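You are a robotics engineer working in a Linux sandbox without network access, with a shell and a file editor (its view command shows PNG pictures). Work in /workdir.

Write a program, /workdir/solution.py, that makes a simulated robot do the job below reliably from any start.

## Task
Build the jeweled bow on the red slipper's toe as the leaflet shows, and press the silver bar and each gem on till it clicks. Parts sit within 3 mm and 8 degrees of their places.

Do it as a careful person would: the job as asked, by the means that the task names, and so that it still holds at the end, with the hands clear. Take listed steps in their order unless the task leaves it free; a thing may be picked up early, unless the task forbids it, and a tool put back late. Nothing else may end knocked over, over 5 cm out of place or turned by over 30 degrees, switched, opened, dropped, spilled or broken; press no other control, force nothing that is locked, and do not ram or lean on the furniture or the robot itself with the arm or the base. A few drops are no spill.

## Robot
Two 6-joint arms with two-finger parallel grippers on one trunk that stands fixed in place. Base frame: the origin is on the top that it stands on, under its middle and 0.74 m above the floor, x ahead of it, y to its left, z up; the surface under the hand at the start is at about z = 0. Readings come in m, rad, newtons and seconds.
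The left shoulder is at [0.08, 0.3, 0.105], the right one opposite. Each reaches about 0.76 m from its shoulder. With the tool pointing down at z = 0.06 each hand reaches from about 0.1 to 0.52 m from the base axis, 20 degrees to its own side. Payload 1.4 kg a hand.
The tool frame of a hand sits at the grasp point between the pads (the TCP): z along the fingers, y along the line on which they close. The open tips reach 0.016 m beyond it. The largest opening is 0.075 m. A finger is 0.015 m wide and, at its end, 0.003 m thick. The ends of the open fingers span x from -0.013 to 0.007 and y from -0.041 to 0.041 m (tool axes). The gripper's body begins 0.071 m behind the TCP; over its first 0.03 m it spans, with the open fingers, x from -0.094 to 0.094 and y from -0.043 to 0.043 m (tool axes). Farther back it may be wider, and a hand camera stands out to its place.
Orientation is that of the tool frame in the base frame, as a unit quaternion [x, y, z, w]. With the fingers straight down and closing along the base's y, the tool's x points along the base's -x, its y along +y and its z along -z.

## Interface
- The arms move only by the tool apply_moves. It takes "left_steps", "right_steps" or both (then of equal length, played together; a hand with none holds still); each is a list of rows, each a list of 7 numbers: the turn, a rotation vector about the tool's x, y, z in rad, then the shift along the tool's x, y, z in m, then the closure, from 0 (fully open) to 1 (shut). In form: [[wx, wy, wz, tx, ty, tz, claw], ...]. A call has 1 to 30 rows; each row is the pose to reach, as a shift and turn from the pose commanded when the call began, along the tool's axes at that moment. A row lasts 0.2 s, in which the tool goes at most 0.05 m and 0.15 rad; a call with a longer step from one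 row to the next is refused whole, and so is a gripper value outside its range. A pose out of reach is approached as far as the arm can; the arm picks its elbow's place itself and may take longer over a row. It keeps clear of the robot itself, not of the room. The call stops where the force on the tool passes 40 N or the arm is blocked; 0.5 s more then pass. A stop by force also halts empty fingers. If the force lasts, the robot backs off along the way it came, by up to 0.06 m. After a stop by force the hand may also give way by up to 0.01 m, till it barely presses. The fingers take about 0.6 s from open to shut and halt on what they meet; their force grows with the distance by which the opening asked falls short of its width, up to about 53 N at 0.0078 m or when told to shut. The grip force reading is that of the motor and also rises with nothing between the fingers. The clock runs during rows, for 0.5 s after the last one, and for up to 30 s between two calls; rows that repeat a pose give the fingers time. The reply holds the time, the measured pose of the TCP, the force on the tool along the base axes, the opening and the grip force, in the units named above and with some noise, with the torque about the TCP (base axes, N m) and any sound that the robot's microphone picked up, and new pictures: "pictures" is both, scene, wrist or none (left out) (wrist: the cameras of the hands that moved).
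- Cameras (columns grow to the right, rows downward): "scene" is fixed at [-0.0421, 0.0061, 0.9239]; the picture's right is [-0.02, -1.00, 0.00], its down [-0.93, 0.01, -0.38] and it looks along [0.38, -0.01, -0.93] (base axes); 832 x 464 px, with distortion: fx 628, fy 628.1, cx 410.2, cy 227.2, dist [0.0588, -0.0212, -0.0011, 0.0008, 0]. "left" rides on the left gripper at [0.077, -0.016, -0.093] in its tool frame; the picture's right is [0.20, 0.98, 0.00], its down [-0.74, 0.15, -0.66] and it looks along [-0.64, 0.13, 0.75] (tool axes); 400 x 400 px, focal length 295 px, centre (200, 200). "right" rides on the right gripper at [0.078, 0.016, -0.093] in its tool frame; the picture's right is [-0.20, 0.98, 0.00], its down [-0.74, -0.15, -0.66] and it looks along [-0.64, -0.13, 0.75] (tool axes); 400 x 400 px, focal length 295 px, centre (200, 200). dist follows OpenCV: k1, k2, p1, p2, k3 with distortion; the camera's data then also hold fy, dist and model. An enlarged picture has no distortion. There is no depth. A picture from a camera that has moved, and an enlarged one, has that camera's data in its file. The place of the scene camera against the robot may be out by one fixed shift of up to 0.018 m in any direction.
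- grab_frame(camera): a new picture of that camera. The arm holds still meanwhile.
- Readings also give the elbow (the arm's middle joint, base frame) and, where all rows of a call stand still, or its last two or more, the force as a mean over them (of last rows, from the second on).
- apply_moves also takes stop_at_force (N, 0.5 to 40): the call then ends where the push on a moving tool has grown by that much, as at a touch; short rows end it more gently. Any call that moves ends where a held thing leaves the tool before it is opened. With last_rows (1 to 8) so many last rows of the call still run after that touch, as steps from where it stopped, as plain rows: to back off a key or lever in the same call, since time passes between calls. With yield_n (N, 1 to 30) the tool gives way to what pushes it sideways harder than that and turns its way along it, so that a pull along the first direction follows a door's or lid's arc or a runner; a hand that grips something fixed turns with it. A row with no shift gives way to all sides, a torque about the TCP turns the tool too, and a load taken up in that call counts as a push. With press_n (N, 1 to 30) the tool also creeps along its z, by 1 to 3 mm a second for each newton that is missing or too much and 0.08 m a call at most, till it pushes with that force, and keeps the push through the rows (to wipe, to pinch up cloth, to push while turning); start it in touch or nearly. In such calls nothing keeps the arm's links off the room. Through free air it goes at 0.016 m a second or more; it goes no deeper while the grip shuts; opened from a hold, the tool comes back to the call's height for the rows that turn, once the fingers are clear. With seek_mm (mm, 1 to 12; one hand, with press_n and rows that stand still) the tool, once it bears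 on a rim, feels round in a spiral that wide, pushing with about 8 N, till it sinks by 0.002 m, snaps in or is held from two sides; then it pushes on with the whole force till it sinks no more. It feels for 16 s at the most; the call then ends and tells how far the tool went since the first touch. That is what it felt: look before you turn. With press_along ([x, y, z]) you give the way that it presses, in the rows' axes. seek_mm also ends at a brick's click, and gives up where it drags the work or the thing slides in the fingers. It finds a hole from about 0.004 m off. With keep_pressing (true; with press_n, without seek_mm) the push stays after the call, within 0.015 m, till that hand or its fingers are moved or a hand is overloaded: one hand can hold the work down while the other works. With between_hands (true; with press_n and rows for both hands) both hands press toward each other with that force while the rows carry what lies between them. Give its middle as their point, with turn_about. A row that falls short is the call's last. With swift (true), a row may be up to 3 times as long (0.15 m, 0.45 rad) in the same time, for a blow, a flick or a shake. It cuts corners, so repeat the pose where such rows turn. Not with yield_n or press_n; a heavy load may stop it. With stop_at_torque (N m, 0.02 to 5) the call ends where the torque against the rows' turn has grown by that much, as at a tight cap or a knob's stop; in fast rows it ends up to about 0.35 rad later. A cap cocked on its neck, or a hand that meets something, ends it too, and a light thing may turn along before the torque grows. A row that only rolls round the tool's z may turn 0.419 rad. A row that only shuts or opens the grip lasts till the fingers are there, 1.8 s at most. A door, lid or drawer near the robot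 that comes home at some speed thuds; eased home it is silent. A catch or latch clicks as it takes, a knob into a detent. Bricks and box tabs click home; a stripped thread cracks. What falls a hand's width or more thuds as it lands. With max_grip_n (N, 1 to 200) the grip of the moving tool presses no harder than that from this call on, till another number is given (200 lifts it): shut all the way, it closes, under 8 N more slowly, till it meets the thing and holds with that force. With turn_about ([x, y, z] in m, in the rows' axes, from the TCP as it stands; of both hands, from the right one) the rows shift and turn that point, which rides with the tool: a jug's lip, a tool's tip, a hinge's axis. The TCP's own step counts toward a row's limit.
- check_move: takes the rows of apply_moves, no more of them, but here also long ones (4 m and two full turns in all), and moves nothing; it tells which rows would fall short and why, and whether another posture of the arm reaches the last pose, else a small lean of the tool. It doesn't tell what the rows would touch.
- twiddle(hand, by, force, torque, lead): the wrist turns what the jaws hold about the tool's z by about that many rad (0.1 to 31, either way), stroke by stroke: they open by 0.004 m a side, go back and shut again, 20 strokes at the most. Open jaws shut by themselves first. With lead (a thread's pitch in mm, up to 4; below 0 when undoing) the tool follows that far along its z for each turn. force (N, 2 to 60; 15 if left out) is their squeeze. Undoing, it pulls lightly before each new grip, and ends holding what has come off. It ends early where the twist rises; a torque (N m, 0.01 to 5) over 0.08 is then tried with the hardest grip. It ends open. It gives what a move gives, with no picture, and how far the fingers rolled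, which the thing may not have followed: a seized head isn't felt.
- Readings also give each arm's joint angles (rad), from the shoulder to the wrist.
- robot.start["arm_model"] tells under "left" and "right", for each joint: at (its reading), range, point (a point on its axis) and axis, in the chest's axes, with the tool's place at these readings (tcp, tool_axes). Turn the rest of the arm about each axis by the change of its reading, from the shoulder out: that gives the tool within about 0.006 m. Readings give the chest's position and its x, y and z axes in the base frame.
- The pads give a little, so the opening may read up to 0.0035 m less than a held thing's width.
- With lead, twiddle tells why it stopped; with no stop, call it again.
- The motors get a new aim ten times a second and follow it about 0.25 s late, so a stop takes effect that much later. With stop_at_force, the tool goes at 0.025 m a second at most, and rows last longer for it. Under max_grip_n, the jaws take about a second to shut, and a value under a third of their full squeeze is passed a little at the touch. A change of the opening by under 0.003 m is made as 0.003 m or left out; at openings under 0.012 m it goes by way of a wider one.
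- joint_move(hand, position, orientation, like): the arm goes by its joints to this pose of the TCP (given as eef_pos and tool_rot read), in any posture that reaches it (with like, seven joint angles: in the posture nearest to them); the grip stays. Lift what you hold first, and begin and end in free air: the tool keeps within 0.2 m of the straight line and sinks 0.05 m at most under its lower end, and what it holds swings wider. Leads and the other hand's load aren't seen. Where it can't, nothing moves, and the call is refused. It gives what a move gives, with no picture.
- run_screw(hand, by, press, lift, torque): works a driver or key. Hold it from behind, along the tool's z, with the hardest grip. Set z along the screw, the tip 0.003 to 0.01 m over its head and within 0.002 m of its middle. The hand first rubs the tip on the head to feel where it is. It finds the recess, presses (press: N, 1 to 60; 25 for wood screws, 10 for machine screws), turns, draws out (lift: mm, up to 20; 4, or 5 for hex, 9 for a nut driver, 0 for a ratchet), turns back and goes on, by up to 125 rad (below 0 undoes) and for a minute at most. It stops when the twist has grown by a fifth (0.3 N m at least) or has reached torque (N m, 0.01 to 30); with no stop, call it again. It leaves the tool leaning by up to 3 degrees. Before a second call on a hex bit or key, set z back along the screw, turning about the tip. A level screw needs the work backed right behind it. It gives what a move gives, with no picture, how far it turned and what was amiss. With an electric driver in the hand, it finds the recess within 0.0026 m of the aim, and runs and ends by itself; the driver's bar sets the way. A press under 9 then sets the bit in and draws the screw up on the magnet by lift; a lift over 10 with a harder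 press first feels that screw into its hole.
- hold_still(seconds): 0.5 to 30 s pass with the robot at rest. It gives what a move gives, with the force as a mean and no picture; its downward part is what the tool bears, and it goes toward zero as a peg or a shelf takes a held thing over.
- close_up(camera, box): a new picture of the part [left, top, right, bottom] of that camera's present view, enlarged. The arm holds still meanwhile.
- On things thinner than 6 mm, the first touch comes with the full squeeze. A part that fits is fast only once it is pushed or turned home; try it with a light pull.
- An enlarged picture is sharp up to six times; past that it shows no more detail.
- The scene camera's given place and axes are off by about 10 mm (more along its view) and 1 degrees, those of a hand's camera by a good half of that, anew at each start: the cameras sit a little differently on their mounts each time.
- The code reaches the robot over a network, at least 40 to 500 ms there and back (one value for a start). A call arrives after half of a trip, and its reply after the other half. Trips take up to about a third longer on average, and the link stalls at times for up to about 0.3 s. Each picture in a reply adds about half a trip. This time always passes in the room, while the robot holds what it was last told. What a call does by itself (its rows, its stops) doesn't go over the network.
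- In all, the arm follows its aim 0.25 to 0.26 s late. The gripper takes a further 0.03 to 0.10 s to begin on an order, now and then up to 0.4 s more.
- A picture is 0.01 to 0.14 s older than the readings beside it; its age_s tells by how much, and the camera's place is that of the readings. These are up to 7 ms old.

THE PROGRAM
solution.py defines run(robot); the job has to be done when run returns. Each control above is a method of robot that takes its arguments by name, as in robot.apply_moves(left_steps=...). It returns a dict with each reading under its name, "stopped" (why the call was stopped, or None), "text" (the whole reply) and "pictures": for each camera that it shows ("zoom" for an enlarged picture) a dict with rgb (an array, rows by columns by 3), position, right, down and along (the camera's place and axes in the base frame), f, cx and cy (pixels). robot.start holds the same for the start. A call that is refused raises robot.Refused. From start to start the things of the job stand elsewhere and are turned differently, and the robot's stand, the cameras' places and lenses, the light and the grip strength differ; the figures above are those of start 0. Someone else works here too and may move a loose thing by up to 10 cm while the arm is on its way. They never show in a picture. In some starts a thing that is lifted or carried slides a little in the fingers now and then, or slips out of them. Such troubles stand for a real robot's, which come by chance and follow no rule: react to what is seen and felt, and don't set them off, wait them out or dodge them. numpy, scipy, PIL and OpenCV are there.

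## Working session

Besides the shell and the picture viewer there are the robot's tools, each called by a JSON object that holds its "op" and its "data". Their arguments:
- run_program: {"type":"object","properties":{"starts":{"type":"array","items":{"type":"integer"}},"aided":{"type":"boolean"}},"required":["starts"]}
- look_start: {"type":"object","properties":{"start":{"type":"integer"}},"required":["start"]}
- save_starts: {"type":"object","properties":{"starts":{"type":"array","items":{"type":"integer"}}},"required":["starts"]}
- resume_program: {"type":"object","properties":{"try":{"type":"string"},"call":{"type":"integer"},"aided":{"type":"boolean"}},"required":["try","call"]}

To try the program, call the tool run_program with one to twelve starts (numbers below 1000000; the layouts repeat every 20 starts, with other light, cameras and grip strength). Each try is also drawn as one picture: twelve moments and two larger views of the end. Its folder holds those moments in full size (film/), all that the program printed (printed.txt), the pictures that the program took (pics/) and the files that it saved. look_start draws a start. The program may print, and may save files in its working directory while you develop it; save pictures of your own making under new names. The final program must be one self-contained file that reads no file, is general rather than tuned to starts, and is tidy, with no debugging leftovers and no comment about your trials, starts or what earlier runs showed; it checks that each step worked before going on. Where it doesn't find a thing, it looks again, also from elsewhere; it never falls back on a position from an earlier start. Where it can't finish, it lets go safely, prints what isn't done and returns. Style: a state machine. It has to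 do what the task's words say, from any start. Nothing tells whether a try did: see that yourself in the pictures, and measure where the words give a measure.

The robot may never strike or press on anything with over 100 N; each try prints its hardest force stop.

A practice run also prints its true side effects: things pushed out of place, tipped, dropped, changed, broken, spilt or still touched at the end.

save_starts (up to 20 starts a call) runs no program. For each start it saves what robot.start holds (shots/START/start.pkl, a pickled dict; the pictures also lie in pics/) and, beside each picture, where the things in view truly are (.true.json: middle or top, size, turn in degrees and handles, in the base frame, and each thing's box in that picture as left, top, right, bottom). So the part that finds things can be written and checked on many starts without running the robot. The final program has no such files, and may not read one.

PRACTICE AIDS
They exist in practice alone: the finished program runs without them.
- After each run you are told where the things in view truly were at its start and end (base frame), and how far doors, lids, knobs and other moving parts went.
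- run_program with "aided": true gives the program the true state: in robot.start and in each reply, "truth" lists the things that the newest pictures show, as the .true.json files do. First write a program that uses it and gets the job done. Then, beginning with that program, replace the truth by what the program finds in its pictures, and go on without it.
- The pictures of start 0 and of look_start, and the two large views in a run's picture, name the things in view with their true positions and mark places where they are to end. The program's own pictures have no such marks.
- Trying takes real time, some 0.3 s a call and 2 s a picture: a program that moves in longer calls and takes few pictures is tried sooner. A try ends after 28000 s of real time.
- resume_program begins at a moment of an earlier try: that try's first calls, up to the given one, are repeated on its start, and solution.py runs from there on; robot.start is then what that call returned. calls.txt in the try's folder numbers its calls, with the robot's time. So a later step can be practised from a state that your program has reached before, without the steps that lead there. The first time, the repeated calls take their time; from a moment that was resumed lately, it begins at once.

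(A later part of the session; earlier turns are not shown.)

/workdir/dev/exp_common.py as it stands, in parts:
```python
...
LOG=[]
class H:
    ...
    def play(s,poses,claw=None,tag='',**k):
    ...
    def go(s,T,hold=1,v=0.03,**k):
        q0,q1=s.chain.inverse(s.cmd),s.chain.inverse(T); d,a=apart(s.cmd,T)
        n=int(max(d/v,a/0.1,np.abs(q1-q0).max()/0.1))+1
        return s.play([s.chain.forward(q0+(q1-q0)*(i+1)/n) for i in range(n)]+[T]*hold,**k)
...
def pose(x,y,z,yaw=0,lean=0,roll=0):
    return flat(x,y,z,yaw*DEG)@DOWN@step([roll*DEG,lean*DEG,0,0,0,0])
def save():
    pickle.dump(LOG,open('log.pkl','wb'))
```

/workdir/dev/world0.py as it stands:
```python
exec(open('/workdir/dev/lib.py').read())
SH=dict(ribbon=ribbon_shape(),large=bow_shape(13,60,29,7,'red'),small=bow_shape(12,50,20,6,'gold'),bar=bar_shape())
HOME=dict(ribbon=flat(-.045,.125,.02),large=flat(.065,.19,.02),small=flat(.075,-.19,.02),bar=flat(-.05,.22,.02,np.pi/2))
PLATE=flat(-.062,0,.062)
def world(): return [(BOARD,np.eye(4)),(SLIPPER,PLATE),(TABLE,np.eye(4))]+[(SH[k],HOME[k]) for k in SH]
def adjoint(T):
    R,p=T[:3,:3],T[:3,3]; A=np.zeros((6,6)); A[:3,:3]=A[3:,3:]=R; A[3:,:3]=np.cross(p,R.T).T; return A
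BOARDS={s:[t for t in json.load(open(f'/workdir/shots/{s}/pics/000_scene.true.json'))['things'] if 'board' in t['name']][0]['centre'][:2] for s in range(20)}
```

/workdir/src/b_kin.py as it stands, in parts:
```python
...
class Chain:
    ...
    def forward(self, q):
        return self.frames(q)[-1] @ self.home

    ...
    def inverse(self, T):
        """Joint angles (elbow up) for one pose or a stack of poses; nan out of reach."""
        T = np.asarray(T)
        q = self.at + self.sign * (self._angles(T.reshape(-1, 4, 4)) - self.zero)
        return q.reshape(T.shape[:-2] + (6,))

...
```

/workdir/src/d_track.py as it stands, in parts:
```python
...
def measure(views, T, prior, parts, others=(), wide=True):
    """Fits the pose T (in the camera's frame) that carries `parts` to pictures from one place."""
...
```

```bash
cd /workdir
cat > dev/exp2.py <<'E'
def run(robot):
    p=robot.start['pictures']['scene']
    def proj(X):
        d=np.array(X)-p['position']; z=d@p['along']
        return p['cx']+p['f']*(d@p['right'])/z, p['cy']+p['f']*(d@p['down'])/z
    def z(X,w=138,tag='',h=None):
        u,v=proj(X); hh=w*464/832
        u=np.clip(u,w/2,832-w/2); v=np.clip(v,hh/2,464-hh/2)
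        r=robot.close_up(camera='scene',box=[int(b) for b in [u-w/2,v-hh/2,u+w/2,v+hh/2]])
        LOG.append(dict(tag=tag,side=h.side,r={**h.r,'pictures':r['pictures']}))
    for side in ('left','right'):
        h=H(robot,side)
        h.go(pose(.3,.3 if side=='left' else -.3,.14))
        h.go(pose(.16,.62 if side=='left' else -.55,.12,70 if side=='left' else -70))
        for c in (0,.3,.6,.8,1):
            h.play([h.cmd]*4,claw=c,pictures='wrist',tag='finger')
            print(side,c,h.r[side+'_width'],h.r[side+'_grip_force'])
            if c in (0,.8,1):
                boxes=[[140,110,260,230]] if c else [[60,110,170,220],[230,120,340,230]]
                for b in boxes:
                    r=robot.close_up(camera=side,box=b); LOG.append(dict(tag='fingerzoom',side=side,r={**h.r,'pictures':r['pictures']}))
        h.play([h.cmd]*4,claw=0)
        if side=='left':
            for yaw in (-20,30,75,120,165):
                h.go(pose(.2,.6,.07,yaw),claw=.6)
                z(h.T[:3,3]+[0,0,.09],700,'body',h); z(h.T[:3,3]+[0,0,.02],280,'tips',h)
            h.go(pose(.16,.62,.12,70))
        else:
            rng=np.random.default_rng(0)
            for it in range(24):
                T=pose(.33+rng.uniform(-.02,.02),-.3+rng.uniform(-.02,.02),.1+rng.uniform(-.01,.01))
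                h.go(T); e0=(h.T[:3,3]-T[:3,3])*1e3; q=h.chain.inverse(T)
                A=np.array([.010,.012,.012,.02,.012,.012])
                if it%3==0: pat=[(-1)**k*(1-k/28) for k in range(28)]
                elif it%3==1: pat=[(-1)**(k//2)*(1-(k//2)/14) for k in range(28)]
                else: pat=[(-1)**(k//2)*(1-(k//2)/8) for k in range(16)]
                h.play([h.chain.forward(q+A*a) for a in pat]+[T,T])
                print(it%3,e0,(h.T[:3,3]-T[:3,3])*1e3,(h.chain.inverse(h.T)-q)*1e3,h.r['right_mean force'])
    save()
E
python3 build.py src/a_base.py src/b_kin.py dev/exp_common.py dev/exp2.py
```

```text
(no output)
```

{"op": "run_program", "data": {"starts": [12]}}

```text
start 12: the program crashed; ended at 60 s after 42 calls; force stops 1, the hardest at 40 N; side effects: none; picture: runs/007_start12/film.png
truly, at the start (base frame, m): ribbon tail piece middle [0.245, 0.435, 0.023], turned -90.0 degrees; large bow middle [0.375, 0.5, 0.024], turned -90.0 degrees; small bow middle [0.385, 0.12, 0.023], turned -90.0 degrees; setting bar middle [0.26, 0.53, 0.024], turned 0.0 degrees; square gem middle [0.362, 0.211, 0.018], turned -93.0 degrees; round gem middle [0.219, 0.134, 0.021], turned 55.0 degrees; round gem middle [0.179, 0.075, 0.006], turned -68.0 degrees; round gem middle [0.215, 0.044, 0.018], turned 5.0 degrees; round gem middle [0.312, 0.183, 0.021], turned 132.0 degrees; flat glitter slipper middle [0.31, 0.31, 0.048], turned -90.0 degrees; bow work board middle [0.31, 0.31, 0.014], turned -90.0 degrees; bow leaflet middle [0.559, 0.264, 0.133], turned -87.0 degrees
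truly, at the end (base frame, m): large bow middle [0.375, 0.5, 0.024], turned -90.0 degrees; small bow middle [0.385, 0.12, 0.023], turned -90.0 degrees; setting bar middle [0.26, 0.53, 0.024], turned 0.0 degrees; square gem middle [0.362, 0.211, 0.018], turned -93.0 degrees; round gem middle [0.219, 0.134, 0.021], turned 55.0 degrees; round gem middle [0.179, 0.075, 0.006], turned -68.0 degrees; round gem middle [0.215, 0.044, 0.018], turned 5.0 degrees; round gem middle [0.312, 0.183, 0.021], turned 132.0 degrees; flat glitter slipper middle [0.31, 0.31, 0.048], turned -90.0 degrees; bow work board middle [0.31, 0.31, 0.014], turned -90.0 degrees
left 0 0.075 0.1
left 0.3 0.0531 0.0
left 0.6 0.03 0.0
left 0.8 0.015 0.0
left 1 0.0 39.7
STOPPED stopped in row 8 (right hand): the force on the tool passed its limit at 40 N (the readings are from after the stop); the commanded pose is now the measured one
right 0 0.075 0.1
right 0.3 0.0531 0.1
right 0.6 0.03 0.0
right 0.8 0.015 0.0
right 1 0.0 40.9
Traceback (most recent call last):
  File "solution.py", line 234, in run
    print(it%3,e0,(h.T[:3,3]-T[:3,3])*1e3,(h.chain.inverse(h.T)-q)*1e3,h.r['right_mean force'])
                                                                       ~~~^^^^^^^^^^^^^^^^^^^^
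KeyError: 'right_mean force'
```

```bash
cd /workdir; ls . src dev runs; wc -l src/*.py dev/*.py
```

```text
.:
a.png
b.png
build.py
c.png
d.png
dev
mont.py
pics
runs
sheet0.png
sheet1.png
shots
solution.py
src
start0
t1.py
tab.py
v.png
v2.png

dev:
cal.py
cal2.pkl
camposes.pkl
colors.py
cv.py
exp1.py
exp2.py
exp_common.py
geo.pkl
geo.py
geo2.pkl
geo2.py
lib.py
r1.py
r2.py
scenecal.pkl
t2.py
t3.py
t4.py
world0.py

runs:
002_start1
003_start0
003_start2
004_start0
005_start0
005_start12
005_start6
005_start7
006_start0
006_start9
007_start12

src:
a_base.py
b_kin.py
c_shapes.py
d_track.py
   81 src/a_base.py
   83 src/b_kin.py
  153 src/c_shapes.py
  236 src/d_track.py
   44 dev/cal.py
   14 dev/colors.py
   29 dev/cv.py
   19 dev/exp1.py
   39 dev/exp2.py
   32 dev/exp_common.py
   73 dev/geo.py
    8 dev/geo2.py
   36 dev/lib.py
   19 dev/r1.py
    6 dev/r2.py
   20 dev/t2.py
   23 dev/t3.py
   43 dev/t4.py
    8 dev/world0.py
  966 total
```

```bash
cd /workdir; cat src/a_base.py src/b_kin.py src/c_shapes.py
```

```text
import numpy as np
import cv2
from scipy.ndimage import map_coordinates
from scipy.spatial import ConvexHull
from scipy.spatial.transform import Rotation

MM = 1e-3
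DEG = np.pi / 180
UP = np.array([0.0, 0.0, 1.0])


# ---------------------------------------------------------------- rigid motions

def unit(v):
    v = np.asarray(v, float)
    return v / np.maximum(np.linalg.norm(v, axis=-1, keepdims=True), 1e-12)


def wrap(a, period=2 * np.pi):
    return (a + period / 2) % period - period / 2


def rot(v):
    return Rotation.from_rotvec(np.array(v, float)).as_matrix()


def rotvec(R):
    return Rotation.from_matrix(R).as_rotvec()


def frame(R=None, p=(0, 0, 0)):
    T = np.eye(4)
    if R is not None:
        T[:3, :3] = R
    T[:3, 3] = p
    return T


def flat(x, y, z=0.0, yaw=0.0):
    return frame(rot([0, 0, yaw]), (x, y, z))


def inv(T):
    return frame(T[:3, :3].T, -T[:3, :3].T @ T[:3, 3])


def carry(T, X):
    return np.asarray(X) @ T[:3, :3].T + T[:3, 3]


def shifted(T, d):
    return frame(T[:3, :3], T[:3, 3] + d)


def step(x):
    """The motion with rotation vector x[:3] and shift x[3:]."""
    return frame(rot(x[:3]), x[3:])


def unstep(T):
    return np.r_[rotvec(T[:3, :3]), T[:3, 3]]


def between(A, B, s):
    R = A[:3, :3] @ rot(s * rotvec(A[:3, :3].T @ B[:3, :3]))
    return frame(R, A[:3, 3] + s * (B[:3, 3] - A[:3, 3]))


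def apart(A, B):
    """Distance and angle between two poses."""
    x = unstep(inv(A) @ B)
    return np.linalg.norm(x[3:]), np.linalg.norm(x[:3])


def yaw_of(T):
    return np.arctan2(T[1, 0], T[0, 0])


def tilt_of(T):
    return np.arccos(np.clip(T[2, 2], -1, 1))


# ---------------------------------------------------------------- kinematics

JOINTS = [0, 1, 3, 4, 5, 6]


class Chain:
    """One arm: base swivel, three pitch joints, wrist swing and wrist roll."""

    def __init__(self, start, side):
        model = start["arm_model"][side]
        chest = frame(np.array(start["chest axes"], float).T, start["chest position"])
        self.at = np.array(model["at"])[JOINTS]
        self.range = np.array(model["range"])[JOINTS]
        self.point = carry(chest, np.array(model["point"])[JOINTS])
        self.axis = unit(np.array(model["axis"])[JOINTS] @ chest[:3, :3].T)
        self.home = chest @ frame(rot(rotvec(np.array(model["tool_axes"]).T)), model["tcp"])
        p, a = self.point, self.axis
        self.base = p[0]
        along = np.linalg.lstsq(np.c_[a[4], -a[5]], p[5] - p[4], rcond=None)[0]
        wrist = p[4] + along[0] * a[4]
        self.wrist = carry(inv(self.home), wrist)
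        out = unit((wrist - self.base) * [1, 1, 0])
        plane = [np.array([(x - self.base) @ out, x[2]]) for x in (p[1], p[2], p[3], wrist)]
        self.shoulder = plane[0]
        self.links = np.linalg.norm(np.diff(plane, axis=0), axis=1)
        self.zero = self._angles(self.home[None])[0]
        probe = np.array([self.forward(self.at + d) for d in 0.01 * np.eye(6)])
        self.sign = np.sign(np.diag(self._angles(probe) - self.zero))

    def frames(self, q):
        """How each link has moved from the model's posture."""
        T, out = np.eye(4), []
        for R, p in zip(rot(self.axis * (q - self.at)[:, None]), self.point):
            T = T @ frame(R, p - R @ p)
            out.append(T)
        return out

    def forward(self, q):
        return self.frames(q)[-1] @ self.home

    def axes(self, q):
        moved = self.frames(q)
        return (np.array([T[:3, :3] @ a for T, a in zip(moved, self.axis)]),
                np.array([carry(T, p) for T, p in zip(moved, self.point)]))

    def jacobian(self, q, at):
        """Turn (rows 0 to 2) and shift of the point `at` for each joint, in base axes."""
        a, p = self.axes(q)
        return np.vstack([a.T, np.cross(a, at - p).T])

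    def _angles(self, T):
        x, z = T[:, :3, 0], T[:, :3, 2]
        wrist = T[:, :3, :3] @ self.wrist + T[:, :3, 3]
        out = unit((wrist - self.base) * [1, 1, 0])
        side = np.cross(UP, out)
        swing = np.sum(z * side, 1)
        link = unit(z - swing[:, None] * side)
        ahead = np.cross(side, link)
        roll = np.arctan2(np.sum(np.cross(ahead, x) * z, 1), np.sum(ahead * x, 1))
        upper, fore, last = self.links
        r = np.sum((wrist - last * link - self.base) * out, 1) - self.shoulder[0]
        h = wrist[:, 2] - last * link[:, 2] - self.shoulder[1]
        with np.errstate(invalid="ignore"):
            bend = np.arccos((r * r + h * h - upper ** 2 - fore ** 2) / (2 * upper * fore))
        first = np.arctan2(r, h) - np.arctan2(fore * np.sin(bend), upper + fore * np.cos(bend))
        third = np.arctan2(np.sum(link * out, 1), link[:, 2]) % (2 * np.pi)
        return np.c_[np.arctan2(out[:, 1], out[:, 0]), first, bend, third - first - bend,
                     np.arcsin(np.clip(swing, -1, 1)), roll]

    def inverse(self, T):
        """Joint angles (elbow up) for one pose or a stack of poses; nan out of reach."""
        T = np.asarray(T)
        q = self.at + self.sign * (self._angles(T.reshape(-1, 4, 4)) - self.zero)
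        return q.reshape(T.shape[:-2] + (6,))

    def margin(self, T):
        """How far the nearest joint is from its stop at these poses; negative out of reach."""
        q = self.inverse(T)
        room = np.minimum(q - self.range[:, 0], self.range[:, 1] - q)
        room[..., 2] -= 0.3
        return np.nan_to_num(room.min(-1), nan=-1.0)


# ---------------------------------------------------------------- shapes

# Shares of red, green and blue in each surface, with the board's grey as white.
TINTS = {
    "board": (0.333, 0.333, 0.333), "pad": (0.354, 0.333, 0.313), "wood": (0.44, 0.33, 0.23),
    "silver": (0.34, 0.328, 0.332), "paper": (0.35, 0.33, 0.32), "finger": (0.34, 0.33, 0.33),
    "red": (0.69, 0.16, 0.15), "gold": (0.556, 0.403, 0.041), "blue": (0.09, 0.29, 0.62),
    "green": (0.06, 0.68, 0.26), "other": (0.333, 0.333, 0.333),
}
PAINT = {name: i for i, name in enumerate(TINTS)}
TINT = np.array(list(TINTS.values()))


class Shape:
    """Convex pieces, each given as (corners in mm, paint) or (corners, paint, False) if its
    outline is too rough to be measured."""

    def __init__(self, pieces):
        planes, ends, faces, owner, self.first, self.corners = [], [], [], [], [], []
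        for k, piece in enumerate(pieces):
            X = np.asarray(piece[0], float) * MM
            hull = ConvexHull(X)
            keep = np.unique(np.round(hull.equations * [1, 1, 1, 1e3], 3), axis=0, return_index=True)[1]
            self.first.append(len(planes))
            self.corners.append(X[hull.vertices])
            planes.extend(hull.equations[keep])
            for i, others in enumerate(hull.neighbors if len(piece) == 2 else []):
                for c, j in enumerate(others):
                    n, m = hull.equations[i, :3], hull.equations[j, :3]
                    if j > i and n @ m < 0.9999:
                        a, b = X[np.delete(hull.simplices[i], c)]
                        cuts = np.linspace(a, b, int(np.linalg.norm(b - a) / 0.012) + 2)
                        for pair in zip(cuts, cuts[1:]):
                            ends.append(pair)
                            faces.append((n, m))
                            owner.append(k)
        self.planes = np.array(planes)
        self.paint = np.array([PAINT[piece[1]] for piece in pieces])
        self.ends = np.array(ends).reshape(-1, 2, 3)
        self.faces = np.array(faces).reshape(-1, 2, 3)
        self.owner = np.array(owner, int)
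        self.points = np.vstack(self.corners)
        self.low, self.high = self.points.min(0), self.points.max(0)

    def cast(self, eye, rays):
        """Where each ray first meets the shape (in ray lengths) and the paint there."""
        gap = self.planes[:, :3] @ eye + self.planes[:, 3]
        rate = rays @ self.planes[:, :3].T
        t = -gap / np.where(np.abs(rate) < 1e-12, 1e-12, rate)
        enter = np.maximum.reduceat(np.where(rate <= -1e-12, t, 0.0), self.first, axis=1)
        leave = np.minimum.reduceat(np.where(rate > -1e-12, t, np.inf), self.first, axis=1)
        enter[enter >= leave] = np.inf
        return enter.min(1), self.paint[enter.argmin(1)]

    def distance(self, X):
        """A lower bound on how far each point is from the shape; negative inside."""
        out = np.maximum(self.low - X, X - self.high).max(1)
        near = out < 0.04
        gaps = X[near] @ self.planes[:, :3].T + self.planes[:, 3]
        out[near] = np.maximum(out[near], np.maximum.reduceat(gaps, self.first, axis=1).min(1))
        return out


def prism(outline, low, high):
    return [(x, y, z) for x, y in outline for z in (low, high)]


def block(x0, x1, y0, y1, z0, z1):
    return prism([(x0, y0), (x1, y0), (x1, y1), (x0, y1)], z0, z1)


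def ring(x, y, radius, z, sides=20):
    a = np.arange(sides) * 2 * np.pi / sides
    return [(x + radius * c, y + radius * s, z) for c, s in zip(np.cos(a), np.sin(a))]


def mirrored(points):
    return [(p[0], -p[1], *p[2:]) for p in points]


def rounded(outline, radii):
    """A convex outline with its corners rounded."""
    P, out = np.array(outline, float), []
    for before, p, after, r in zip(np.roll(P, 1, 0), P, np.roll(P, -1, 0), radii):
        u, v = unit(before - p), unit(after - p)
        centre = p + unit(u + v) * r / np.sqrt((1 - u @ v) / 2)
        a, b = (p + w * ((centre - p) @ w) - centre for w in (u, v))
        out += [centre + r * unit(a + s * (b - a)) for s in np.linspace(0, 1, 5)] if r else [p]
    return out


def bow_shape(waist, length, width, thickness, paint):
    wing = prism(rounded([(waist, 17), (width, length), (-width, length), (-waist, 17)], [0, 4, 4, 0]),
                 0, thickness)
    return Shape([(block(-waist, waist, -17, 17, 0, thickness), paint), (wing, paint), (mirrored(wing), paint)])


def ribbon_shape():
    halves = [prism(o, 0, 5) for o in ([(-4, 0), (-4, 17), (-44, 40), (-41, 27), (-12, 2)],
                                       [(-4, 0), (-4, 5), (-41, 27), (-52, 20), (-12, 0)])]
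    pieces = [block(-4, 12, -17, 17, 0, 5)] + halves + [mirrored(h) for h in halves]
    return Shape([(p, "blue") for p in pieces])


SOCKETS = {"square": 0.0, "green": 19.3, "blue": 37.0}


def bar_shape():
    base = prism(rounded([(10, 46), (-10, 46), (-10, -46), (10, -46)], [4] * 4), 0, 5)
    pieces = [base, block(-9.7, 9.7, -9.7, 9.7, 5, 8)]
    for y, r in ((SOCKETS["green"], 8.7), (SOCKETS["blue"], 8.2)):
        pieces += [ring(0, s * y, r, 5) + ring(0, s * y, r, 8) for s in (1, -1)]
    return Shape([(p, "silver") for p in pieces])


def round_gem_shape(r, paint):
    levels = [(r, 0), (r, 7), (0.8 * r, 10.3), (0.45 * r, 12.5)]
    return Shape([(sum((ring(0, 0, a, z, 12) for a, z in levels), []), paint)])


def square_gem_shape():
    levels = [(8, 0), (8, 7), (6.6, 10.3), (4.6, 12.5)]
    return Shape([(sum((block(-a, a, -a, a, z, z) for a, z in levels), []), "red")])


def board_shape():
    blocks = [block(-61.8, -32.2, 44.8, 54.4, 12, 27.9), block(45.5, 84.8, 33.7, 43.4, 12, 27.9)]
    pieces = [(block(-119.75, 119.75, -279.75, 279.75, 11.2, 11.6), "board"),
              (block(-119.75, 119.75, -279.75, 279.75, 0, 11.2), "wood", False),
              (block(-104.7, 4.7, -254.7, -95.3, 14.7, 14.9), "pad"),
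              (block(-104.5, 4.5, -254.5, -95.5, 11.6, 14.7), "board", False)]
    return Shape(pieces + [(b, "wood") for b in blocks + [mirrored(b) for b in blocks]])


def slipper_shape():
    """In the frame of the plate's top, midway between the pins."""
    def section(x, half, top):
        return [(x, s * half * a, z) for s in (1, -1)
                for a, z in ((1, -50), (1, (top - 50) / 2), (0.8, top - 0.2 * (top + 50)), (0.35, top))]
    toe = (section(-51, 6, -35) + section(-43, 19, -26) + section(-26, 30, -16) + section(-6, 38, -8)
           + section(18, 41, -4))
    waist = section(18, 41, -4) + section(50, 37, -7) + section(100, 33, -6)
    heel = section(100, 33, -6) + section(145, 27, 11) + section(174, 10, 15)
    pins = [ring(0, y, 2.5, 0) + ring(0, y, 2.5, 20.5) + ring(0, y, 1.2, 22) for y in (11, -11)]
    return Shape([(toe, "red", False), (waist, "other", False), (heel, "other", False),
                  (block(-10.8, 10.8, -18, 18, -14, -0.3), "silver")] + [(p, "silver") for p in pins])


TABLE = Shape([(block(-300, 900, -900, 1200, -30, 0), "wood", False)])
BOARD = board_shape()
SLIPPER = slipper_shape()
```

```bash
cd /workdir; cat src/d_track.py dev/lib.py dev/world0.py dev/exp_common.py dev/exp2.py
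```

```text
# ---------------------------------------------------------------- measuring outlines

class View:
    """A picture; `pose` is where the robot says that its camera is."""

    def __init__(self, picture):
        self.rgb = np.asarray(picture["rgb"], np.float32)
        self.f = float(picture["f"])
        self.centre = np.array([picture["cx"], picture["cy"]], float) - 0.5
        self.size = np.array(self.rgb.shape[1::-1])
        axes = np.array([picture["right"], picture["down"], picture["along"]], float).T
        self.pose = frame(rot(rotvec(axes)), picture["position"])
        self.white = np.ones(3)
        self.cache = {}

    def features(self, blur):
        """Shares of red, green and blue and the logarithm of the brightness."""
        if blur not in self.cache:
            c = cv2.GaussianBlur(self.rgb, (0, 0), blur) / self.white.astype(np.float32) + 5
            total = c.sum(2, keepdims=True)
            self.cache[blur] = np.dstack([c / total, np.log(total)])
        return self.cache[blur]

    def project(self, X):
        return self.centre + self.f * X[..., :2] / np.maximum(X[..., 2:], 1e-6)

    def rays(self, uv):
        uv = np.asarray(uv, float)
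        return np.concatenate([(uv - self.centre) / self.f, np.ones(uv.shape[:-1] + (1,))], -1)

    def holds(self, uv, border=0):
        return np.all((uv >= border) & (uv <= self.size - 1 - border), -1)


def sample(image, uv):
    uv = uv.astype(np.float32)
    return cv2.remap(image, uv[..., 0], uv[..., 1], cv2.INTER_LINEAR, borderMode=cv2.BORDER_REPLICATE)


def cast(scene, rays):
    """First hits of camera rays on a list of (shape, pose in the camera's frame)."""
    depth, paint = np.full(len(rays), np.inf), np.full(len(rays), PAINT["other"])
    for shape, T in scene:
        t, p = shape.cast(inv(T)[:3, 3], rays @ T[:3, :3])
        nearer = t < depth
        depth[nearer], paint[nearer] = t[nearer], p[nearer]
    return depth, paint


def contrast_table():
    """For each pair of paints: how the features should step, how they are weighed, and
    whether the step may go either way."""
    n = len(TINT)
    change, weight, either = np.zeros((n, n, 4)), np.zeros((n, n, 4)), np.zeros((n, n), bool)
    change[..., :3] = TINT[:, None] - TINT[None]
    weight[np.linalg.norm(change, axis=2) > 0.08, :3] = 1

    def by_brightness(a, b, amount, tint=0.0):
        for i, j, s in ((PAINT[a], PAINT[b], 1), (PAINT[b], PAINT[a], -1)):
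            change[i, j, 3], weight[i, j] = s * amount, (tint, tint, tint, 0.2)

    for name in ("board", "pad", "wood", "paper", "other", "silver"):
        by_brightness("finger", name, -0.8)
    by_brightness("pad", "board", 0.18, tint=1.0)
    by_brightness("silver", "board", 0.2)
    by_brightness("silver", "pad", 0.2)
    for name in ("board", "pad"):
        either[PAINT["silver"], PAINT[name]] = either[PAINT[name], PAINT["silver"]] = True
    for name in TINTS:
        if name != "finger":
            weight[PAINT["other"], PAINT[name]] = weight[PAINT[name], PAINT["other"]] = 0
    return change, weight, either


CHANGE, WEIGHT, EITHER = contrast_table()


class Outline:
    """Points on the visible outline of `parts`, (shape, pose in the frame T) each."""

    def __init__(self, view, T, parts, others, count=250, gap=3.0):
        scene = [(s, T @ P) for s, P in parts] + list(others)
        ends, out, paint, part = [], [], [], []
        for k, (shape, P) in enumerate(parts):
            C = T @ P
            facing = np.einsum("efk,ek->ef", shape.faces, inv(C)[:3, 3] - shape.ends[:, 0]) > 0
            rim = facing[:, 0] != facing[:, 1]
            ends.append(carry(C, shape.ends[rim]))
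            out.append(shape.faces[rim].sum(1) @ C[:3, :3].T)
            paint.append(shape.paint[shape.owner[rim]])
            part.append(np.full(rim.sum(), k))
        ends, out, paint, part = map(np.concatenate, (ends, out, paint, part))
        uv = view.project(ends)
        length = np.linalg.norm(uv[:, 1] - uv[:, 0], axis=1)
        seen = (ends[..., 2].min(1) > 0.02) & view.holds(uv.mean(1), -length[:, None] / 2)
        run = np.r_[0, np.cumsum(length * seen)]
        spacing = max(2.0, run[-1] / (3 * count))
        at = np.arange(spacing / 2, run[-1], spacing)
        e = np.searchsorted(run, at, side="right") - 1
        X = ends[e, 0] + ((at - run[e]) / length[e])[:, None] * (ends[e, 1] - ends[e, 0])
        along = unit(uv[e, 1] - uv[e, 0])
        n = np.c_[along[:, 1], -along[:, 0]]
        plane = np.cross(ends[e, 0], ends[e, 1])
        n *= np.sign(np.sum(plane[:, :2] * n, 1) * np.sum(plane * out[e], 1))[:, None]
        u, inner = view.project(X), paint[e]
        keep = view.holds(u, 4)
        X, u, n, inner, part = X[keep], u[keep], n[keep], inner[keep], part[e][keep]
        depth, found = cast(scene, view.rays(np.vstack([u + d * n for d in (-gap, -0.1, 0.1, gap)])))
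        depth, found = depth.reshape(4, -1), found.reshape(4, -1)
        outer = found[3]
        keep = ((found[0] == inner) & (depth[1] > X[:, 2] - 0.004) & (depth[2] > X[:, 2] - 0.0005)
                & (found[2] != inner) & (TINT_GAP[found[2], outer] < 0.08) & WEIGHT[inner, outer].any(1))
        keep = np.flatnonzero(keep)
        keep = keep[np.linspace(0, len(keep) - 1, min(len(keep), count)).astype(int)]
        self.view, self.T = view, T
        self.X, self.u, self.n = carry(inv(T), X[keep]), u[keep], n[keep]
        self.inner, self.outer, self.part = inner[keep], outer[keep], part[keep]
        self.weight = WEIGHT[self.inner, self.outer]
        self.change = CHANGE[self.inner, self.outer] * self.weight

    def jacobian(self, T):
        """The points in the picture, and how they move with a small step of the frame T."""
        C = carry(T, self.X)
        D = np.zeros((len(C), 2, 3))
        D[:, 0, 0] = D[:, 1, 1] = 1
        D[:, :, 2] = -C[:, :2] / C[:, 2:]
        D = (D * (self.view.f / C[:, 2])[:, None, None]) @ T[:3, :3]
        return self.view.project(C), np.concatenate([np.cross(self.X[:, None], D), D], 2)

    def likeness(self, jump):
        """How well steps in the features (points by trials by 4) match: about 1 if they do."""
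        size = np.linalg.norm(self.change, axis=1)[:, None]
        jump = jump * self.weight[:, None] / size[..., None]
        share = np.einsum("ptk,pk->pt", jump, self.change / size)
        astray = np.sqrt(np.maximum(np.sum(jump * jump, 2) - share ** 2, 0))
        either = EITHER[self.inner, self.outer][:, None]
        return np.where(either, np.abs(share), share) - 1.2 * astray

    def snap(self, reach):
        """Finds each point's edge in the picture, within `reach` px along its normal."""
        view, w = self.view, 6
        s = np.arange(-2 * int(reach + 1) - w - 6, 2 * int(reach + 1) + w + 7) / 2
        uv = self.u[:, None] + s[:, None] * self.n[:, None]
        total = np.cumsum(sample(view.features(0.6), uv), 1)
        jump = (total[:, w:-w - 1] - total[:, :-2 * w - 1] - total[:, 2 * w + 1:] + total[:, w + 1:-w]) / w
        where = s[w + 1:-w]
        like = self.likeness(jump) * view.holds(uv[:, w + 1:-w], 2)
        peak = np.zeros_like(like, bool)
        peak[:, 5:-5] = (like[:, 5:-5] >= like[:, 4:-6]) & (like[:, 5:-5] >= like[:, 6:-4])
        merit = np.minimum(like, 1.0) * peak / (1 + (where / reach) ** 2)
        best, rows = merit.argmax(1), np.arange(len(merit))
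        self.found = merit[rows, best] > 0.18
        a, b = TINT[self.inner], TINT[self.outer]
        swap = (np.linalg.norm(a - 1 / 3, axis=1) < np.linalg.norm(b - 1 / 3, axis=1))[:, None]
        plain = unit(np.where(swap, a, b))
        channel = (a - b) - plain * np.sum((a - b) * plain, 1, keepdims=True)
        channel = np.where(self.weight[:, 3:] > 0, np.sign(jump[rows, best, 3:]), channel)
        level = np.einsum("psk,pk->ps", sample(view.rgb, uv) / view.white, channel)
        near = np.clip(best, 5, len(where) - 6)[:, None] + w + 1 + np.arange(-4, 5)
        slope = np.maximum(level[rows[:, None], near - 1] - level[rows[:, None], near + 1], 1e-6) ** 2
        self.edge = self.u + self.n * (np.sum(slope * s[near], 1) / slope.sum(1))[:, None]


TINT_GAP = np.linalg.norm(TINT[:, None] - TINT[None], axis=2)


class Fit:
    """A measured pose: the share of the outline that was found, its length in px, and the
    information that it gives on a step of the pose."""

    def __init__(self, T, share=0.0, points=0, information=np.zeros((6, 6)), outlines=()):
        self.T, self.share, self.points = T, share, points
        self.information, self.outlines = information, outlines


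def spread(turn, shift):
    """The prior of a pose: columns are its independent errors, from sizes in degrees and mm."""
    return np.diag(np.r_[np.broadcast_to(turn, 3) * DEG, np.broadcast_to(shift, 3) * MM])


def search(view, T, prior, parts, others):
    """The error within the prior at which the outline matches best, by shrinking random trials."""
    rng = np.random.default_rng(0)
    z, scatter = np.zeros(prior.shape[1]), np.eye(prior.shape[1]) * 1.2
    for _ in range(7):
        P = T @ step(prior @ z)
        line = Outline(view, P, parts, others, count=140)
        if len(line.X) < 8:
            break
        J = line.jacobian(P)[1] @ prior
        size = np.sqrt(np.mean(np.sum(np.einsum("pk,pkz->pz", line.n, J @ scatter) ** 2, 1)))
        if size < 1.5:
            break
        trials = rng.standard_normal((900, len(z))) @ scatter.T
        trials[0] = 0
        uv = line.u[:, None] + np.einsum("pkz,tz->ptk", J, trials)
        blur = 1.0 if size < 6 else 2.0 if size < 14 else 3.5
        image, across = view.features(blur), line.n[:, None] * (1 + 1.4 * blur)
        like = line.likeness(sample(image, uv - across) - sample(image, uv + across))
        score = np.mean(np.clip(like, 0, 0.8) * view.holds(uv), 0) - 0.002 * np.sum((z + trials) ** 2, 1)
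        best = trials[np.argsort(-score)[:25]]
        z = z + best[0]
        around = best - best[0]
        scatter = np.linalg.cholesky(0.5 * around.T @ around / len(best) + 0.03 * scatter @ scatter.T)
    return z


def measure(views, T, prior, parts, others=(), wide=True):
    """Fits the pose T (in the camera's frame) that carries `parts` to pictures from one place."""
    z = search(views[0], T, prior, parts, others) if wide else np.zeros(prior.shape[1])
    P, lines = T @ step(prior @ z), []
    rounds = [(views[:1], 7), (views[:1], 4)] + [(views, 5)] * (len(views) > 1) + [(views, 3)]
    for some, reach in rounds:
        lines = [line for line in (Outline(v, P, parts, others) for v in some) if len(line.X)]
        if not lines:
            return Fit(T)
        for line in lines:
            line.snap(reach)
        for loose in (0.5 * reach, 0.3 * reach, 0.9, 0.9):
            information, pull = np.zeros((6, 6)), np.zeros(6)
            for line in lines:
                u, J = line.jacobian(P)
                J, miss = np.einsum("pk,pkx->px", line.n, J), np.sum(line.n * (line.edge - u), 1)
                noise = np.hypot(0.4, 0.06 * MM * line.view.f / carry(P, line.X)[:, 2])
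                weight = line.found / (1 + (miss / (2 * noise * loose)) ** 2) ** 2 / noise ** 2
                weight *= min(1.0, 50 / max(line.found.sum(), 1))
                information += J.T @ (J * weight[:, None])
                pull += J.T @ (weight * miss)
                line.miss = miss
                line.good = line.found & (np.abs(miss) < 3 * noise)
            z = z + np.linalg.solve(prior.T @ information @ prior + np.eye(len(z)), prior.T @ pull - z)
            P = T @ step(prior @ z)
    good = np.concatenate([line.good for line in lines])
    return Fit(P, good.mean(), good.sum(), information, lines)

import glob,sys,json,pickle,os
for _f in sorted(glob.glob('/workdir/src/*.py')): exec(compile(open(_f).read(),_f,'exec'))
np.set_printoptions(precision=4,suppress=True,linewidth=200)
def load_start(s): return pickle.load(open(f'/workdir/shots/{s}/start.pkl','rb'))
from PIL import Image
def load_view(path):
    j=json.load(open(path.replace('.png','.json'))); j['rgb']=np.array(Image.open(path).convert('RGB')); return View(j)
def draw(view,lines=(),scale=2,extra=()):
    im=cv2.resize(np.clip(view.rgb,0,255).astype(np.uint8),None,fx=scale,fy=scale,interpolation=cv2.INTER_CUBIC)
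    for l in lines:
        if l.view is not view: continue
        good=getattr(l,'good',np.ones(len(l.u),bool))
        u=l.u if not hasattr(l,'miss') else l.edge-l.n*l.miss[:,None]
        for p,g in zip(u,good): cv2.circle(im,tuple(np.round((p+.5)*scale-.5).astype(int)),1,(0,255,0) if g else (255,0,255),-1)
    for p in extra: cv2.circle(im,tuple(np.round((np.array(p)+.5)*scale-.5).astype(int)),2,(0,255,255),-1)
    return im
def sheet(ims,cols,out='v.png',labels=None):
    H=max(i.shape[0] for i in ims); W=max(i.shape[1] for i in ims)
    M=np.zeros((H*((len(ims)+cols-1)//cols),W*cols,3),np.uint8)
    for k,i in enumerate(ims):
        i=np.ascontiguousarray(i)
        if labels: cv2.putText(i,str(labels[k]),(3,14),0,.5,(255,0,255),1)
        M[(k//cols)*H:(k//cols)*H+i.shape[0],(k%cols)*W:(k%cols)*W+i.shape[1]]=i
    Image.fromarray(M).save(out)
def wire(im,view,shape,T,scale=2,col=(0,255,255)):
    for X in shape.corners:
        h=ConvexHull(X); C=carry(T,X)
        if C[:,2].min()<0.01: continue
        uv=(view.project(C)+.5)*scale-.5; eye=inv(T)[:3,3]
        fr=h.equations[:,:3]@eye+h.equations[:,3]>0
        for i,o in enumerate(h.neighbors):
            for c,j in enumerate(o):
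                if j>i and (fr[i] or fr[j]) and h.equations[i,:3]@h.equations[j,:3]<.9999:
                    a,b=uv[np.delete(h.simplices[i],c)]
                    cv2.line(im,tuple((a*16).astype(int)),tuple((b*16).astype(int)),col,1,cv2.LINE_AA,4)
    return im
exec(open('/workdir/dev/lib.py').read())
SH=dict(ribbon=ribbon_shape(),large=bow_shape(13,60,29,7,'red'),small=bow_shape(12,50,20,6,'gold'),bar=bar_shape())
HOME=dict(ribbon=flat(-.045,.125,.02),large=flat(.065,.19,.02),small=flat(.075,-.19,.02),bar=flat(-.05,.22,.02,np.pi/2))
PLATE=flat(-.062,0,.062)
def world(): return [(BOARD,np.eye(4)),(SLIPPER,PLATE),(TABLE,np.eye(4))]+[(SH[k],HOME[k]) for k in SH]
def adjoint(T):
    R,p=T[:3,:3],T[:3,3]; A=np.zeros((6,6)); A[:3,:3]=A[3:,3:]=R; A[3:,:3]=np.cross(p,R.T).T; return A
BOARDS={s:[t for t in json.load(open(f'/workdir/shots/{s}/pics/000_scene.true.json'))['things'] if 'board' in t['name']][0]['centre'][:2] for s in range(20)}

import pickle
from PIL import Image
np.set_printoptions(precision=2,suppress=True,linewidth=200)
DOWN = frame(np.diag([-1., 1, -1]))
LOG=[]
class H:
    def __init__(s,robot,side):
        s.robot,s.side=robot,side; s.chain=Chain(robot.start,side); s.read(robot.start); s.cmd=s.T.copy(); s.claw=0.
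    def read(s,r):
        s.r=r; s.T=frame(Rotation.from_quat(r[s.side+'_tool_rot']).as_matrix(),r[s.side+'_eef_pos'])
        s.q=np.array(r[s.side+'_joint angles'])[JOINTS]; s.F=np.array(r[s.side+'_wrist_force'])
    def play(s,poses,claw=None,tag='',**k):
        if claw is not None: s.claw=claw
        for i in range(0,len(poses),30):
            P=poses[i:i+30]; rows=[[*map(float,unstep(inv(s.cmd)@T)),s.claw] for T in P]
            kk=k if i+30>=len(poses) else {}
            r=s.robot.apply_moves(**{s.side+'_steps':rows},**kk); s.cmd=P[-1]; s.read(r)
            if r['stopped']: print('STOPPED',r['stopped'])
        LOG.append(dict(tag=tag,side=s.side,cmd=s.cmd,r={a:b for a,b in r.items() if a!='text'}))
        return r
    def go(s,T,hold=1,v=0.03,**k):
        q0,q1=s.chain.inverse(s.cmd),s.chain.inverse(T); d,a=apart(s.cmd,T)
        n=int(max(d/v,a/0.1,np.abs(q1-q0).max()/0.1))+1
        return s.play([s.chain.forward(q0+(q1-q0)*(i+1)/n) for i in range(n)]+[T]*hold,**k)
    def line(s,T,hold=1,v=0.02,**k):
        d,a=apart(s.cmd,T); n=int(max(d/v,a/0.1))+1
        return s.play([between(s.cmd,T,(i+1)/n) for i in range(n)]+[T]*hold,**k)
def pose(x,y,z,yaw=0,lean=0,roll=0):
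    return flat(x,y,z,yaw*DEG)@DOWN@step([roll*DEG,lean*DEG,0,0,0,0])
def save():
    pickle.dump(LOG,open('log.pkl','wb'))
def run(robot):
    p=robot.start['pictures']['scene']
    def proj(X):
        d=np.array(X)-p['position']; z=d@p['along']
        return p['cx']+p['f']*(d@p['right'])/z, p['cy']+p['f']*(d@p['down'])/z
    def z(X,w=138,tag='',h=None):
        u,v=proj(X); hh=w*464/832
        u=np.clip(u,w/2,832-w/2); v=np.clip(v,hh/2,464-hh/2)
        r=robot.close_up(camera='scene',box=[int(b) for b in [u-w/2,v-hh/2,u+w/2,v+hh/2]])
        LOG.append(dict(tag=tag,side=h.side,r={**h.r,'pictures':r['pictures']}))
    for side in ('left','right'):
        h=H(robot,side)
        h.go(pose(.3,.3 if side=='left' else -.3,.14))
        h.go(pose(.16,.62 if side=='left' else -.55,.12,70 if side=='left' else -70))
        for c in (0,.3,.6,.8,1):
            h.play([h.cmd]*4,claw=c,pictures='wrist',tag='finger')
            print(side,c,h.r[side+'_width'],h.r[side+'_grip_force'])
            if c in (0,.8,1):
                boxes=[[140,110,260,230]] if c else [[60,110,170,220],[230,120,340,230]]
                for b in boxes:
                    r=robot.close_up(camera=side,box=b); LOG.append(dict(tag='fingerzoom',side=side,r={**h.r,'pictures':r['pictures']}))
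        h.play([h.cmd]*4,claw=0)
        if side=='left':
            for yaw in (-20,30,75,120,165):
                h.go(pose(.2,.6,.07,yaw),claw=.6)
                z(h.T[:3,3]+[0,0,.09],700,'body',h); z(h.T[:3,3]+[0,0,.02],280,'tips',h)
            h.go(pose(.16,.62,.12,70))
        else:
            rng=np.random.default_rng(0)
            for it in range(24):
                T=pose(.33+rng.uniform(-.02,.02),-.3+rng.uniform(-.02,.02),.1+rng.uniform(-.01,.01))
                h.go(T); e0=(h.T[:3,3]-T[:3,3])*1e3; q=h.chain.inverse(T)
                A=np.array([.010,.012,.012,.02,.012,.012])
                if it%3==0: pat=[(-1)**k*(1-k/28) for k in range(28)]
                elif it%3==1: pat=[(-1)**(k//2)*(1-(k//2)/14) for k in range(28)]
                else: pat=[(-1)**(k//2)*(1-(k//2)/8) for k in range(16)]
                h.play([h.chain.forward(q+A*a) for a in pat]+[T,T])
                print(it%3,e0,(h.T[:3,3]-T[:3,3])*1e3,(h.chain.inverse(h.T)-q)*1e3,h.r['right_mean force'])
    save()
```

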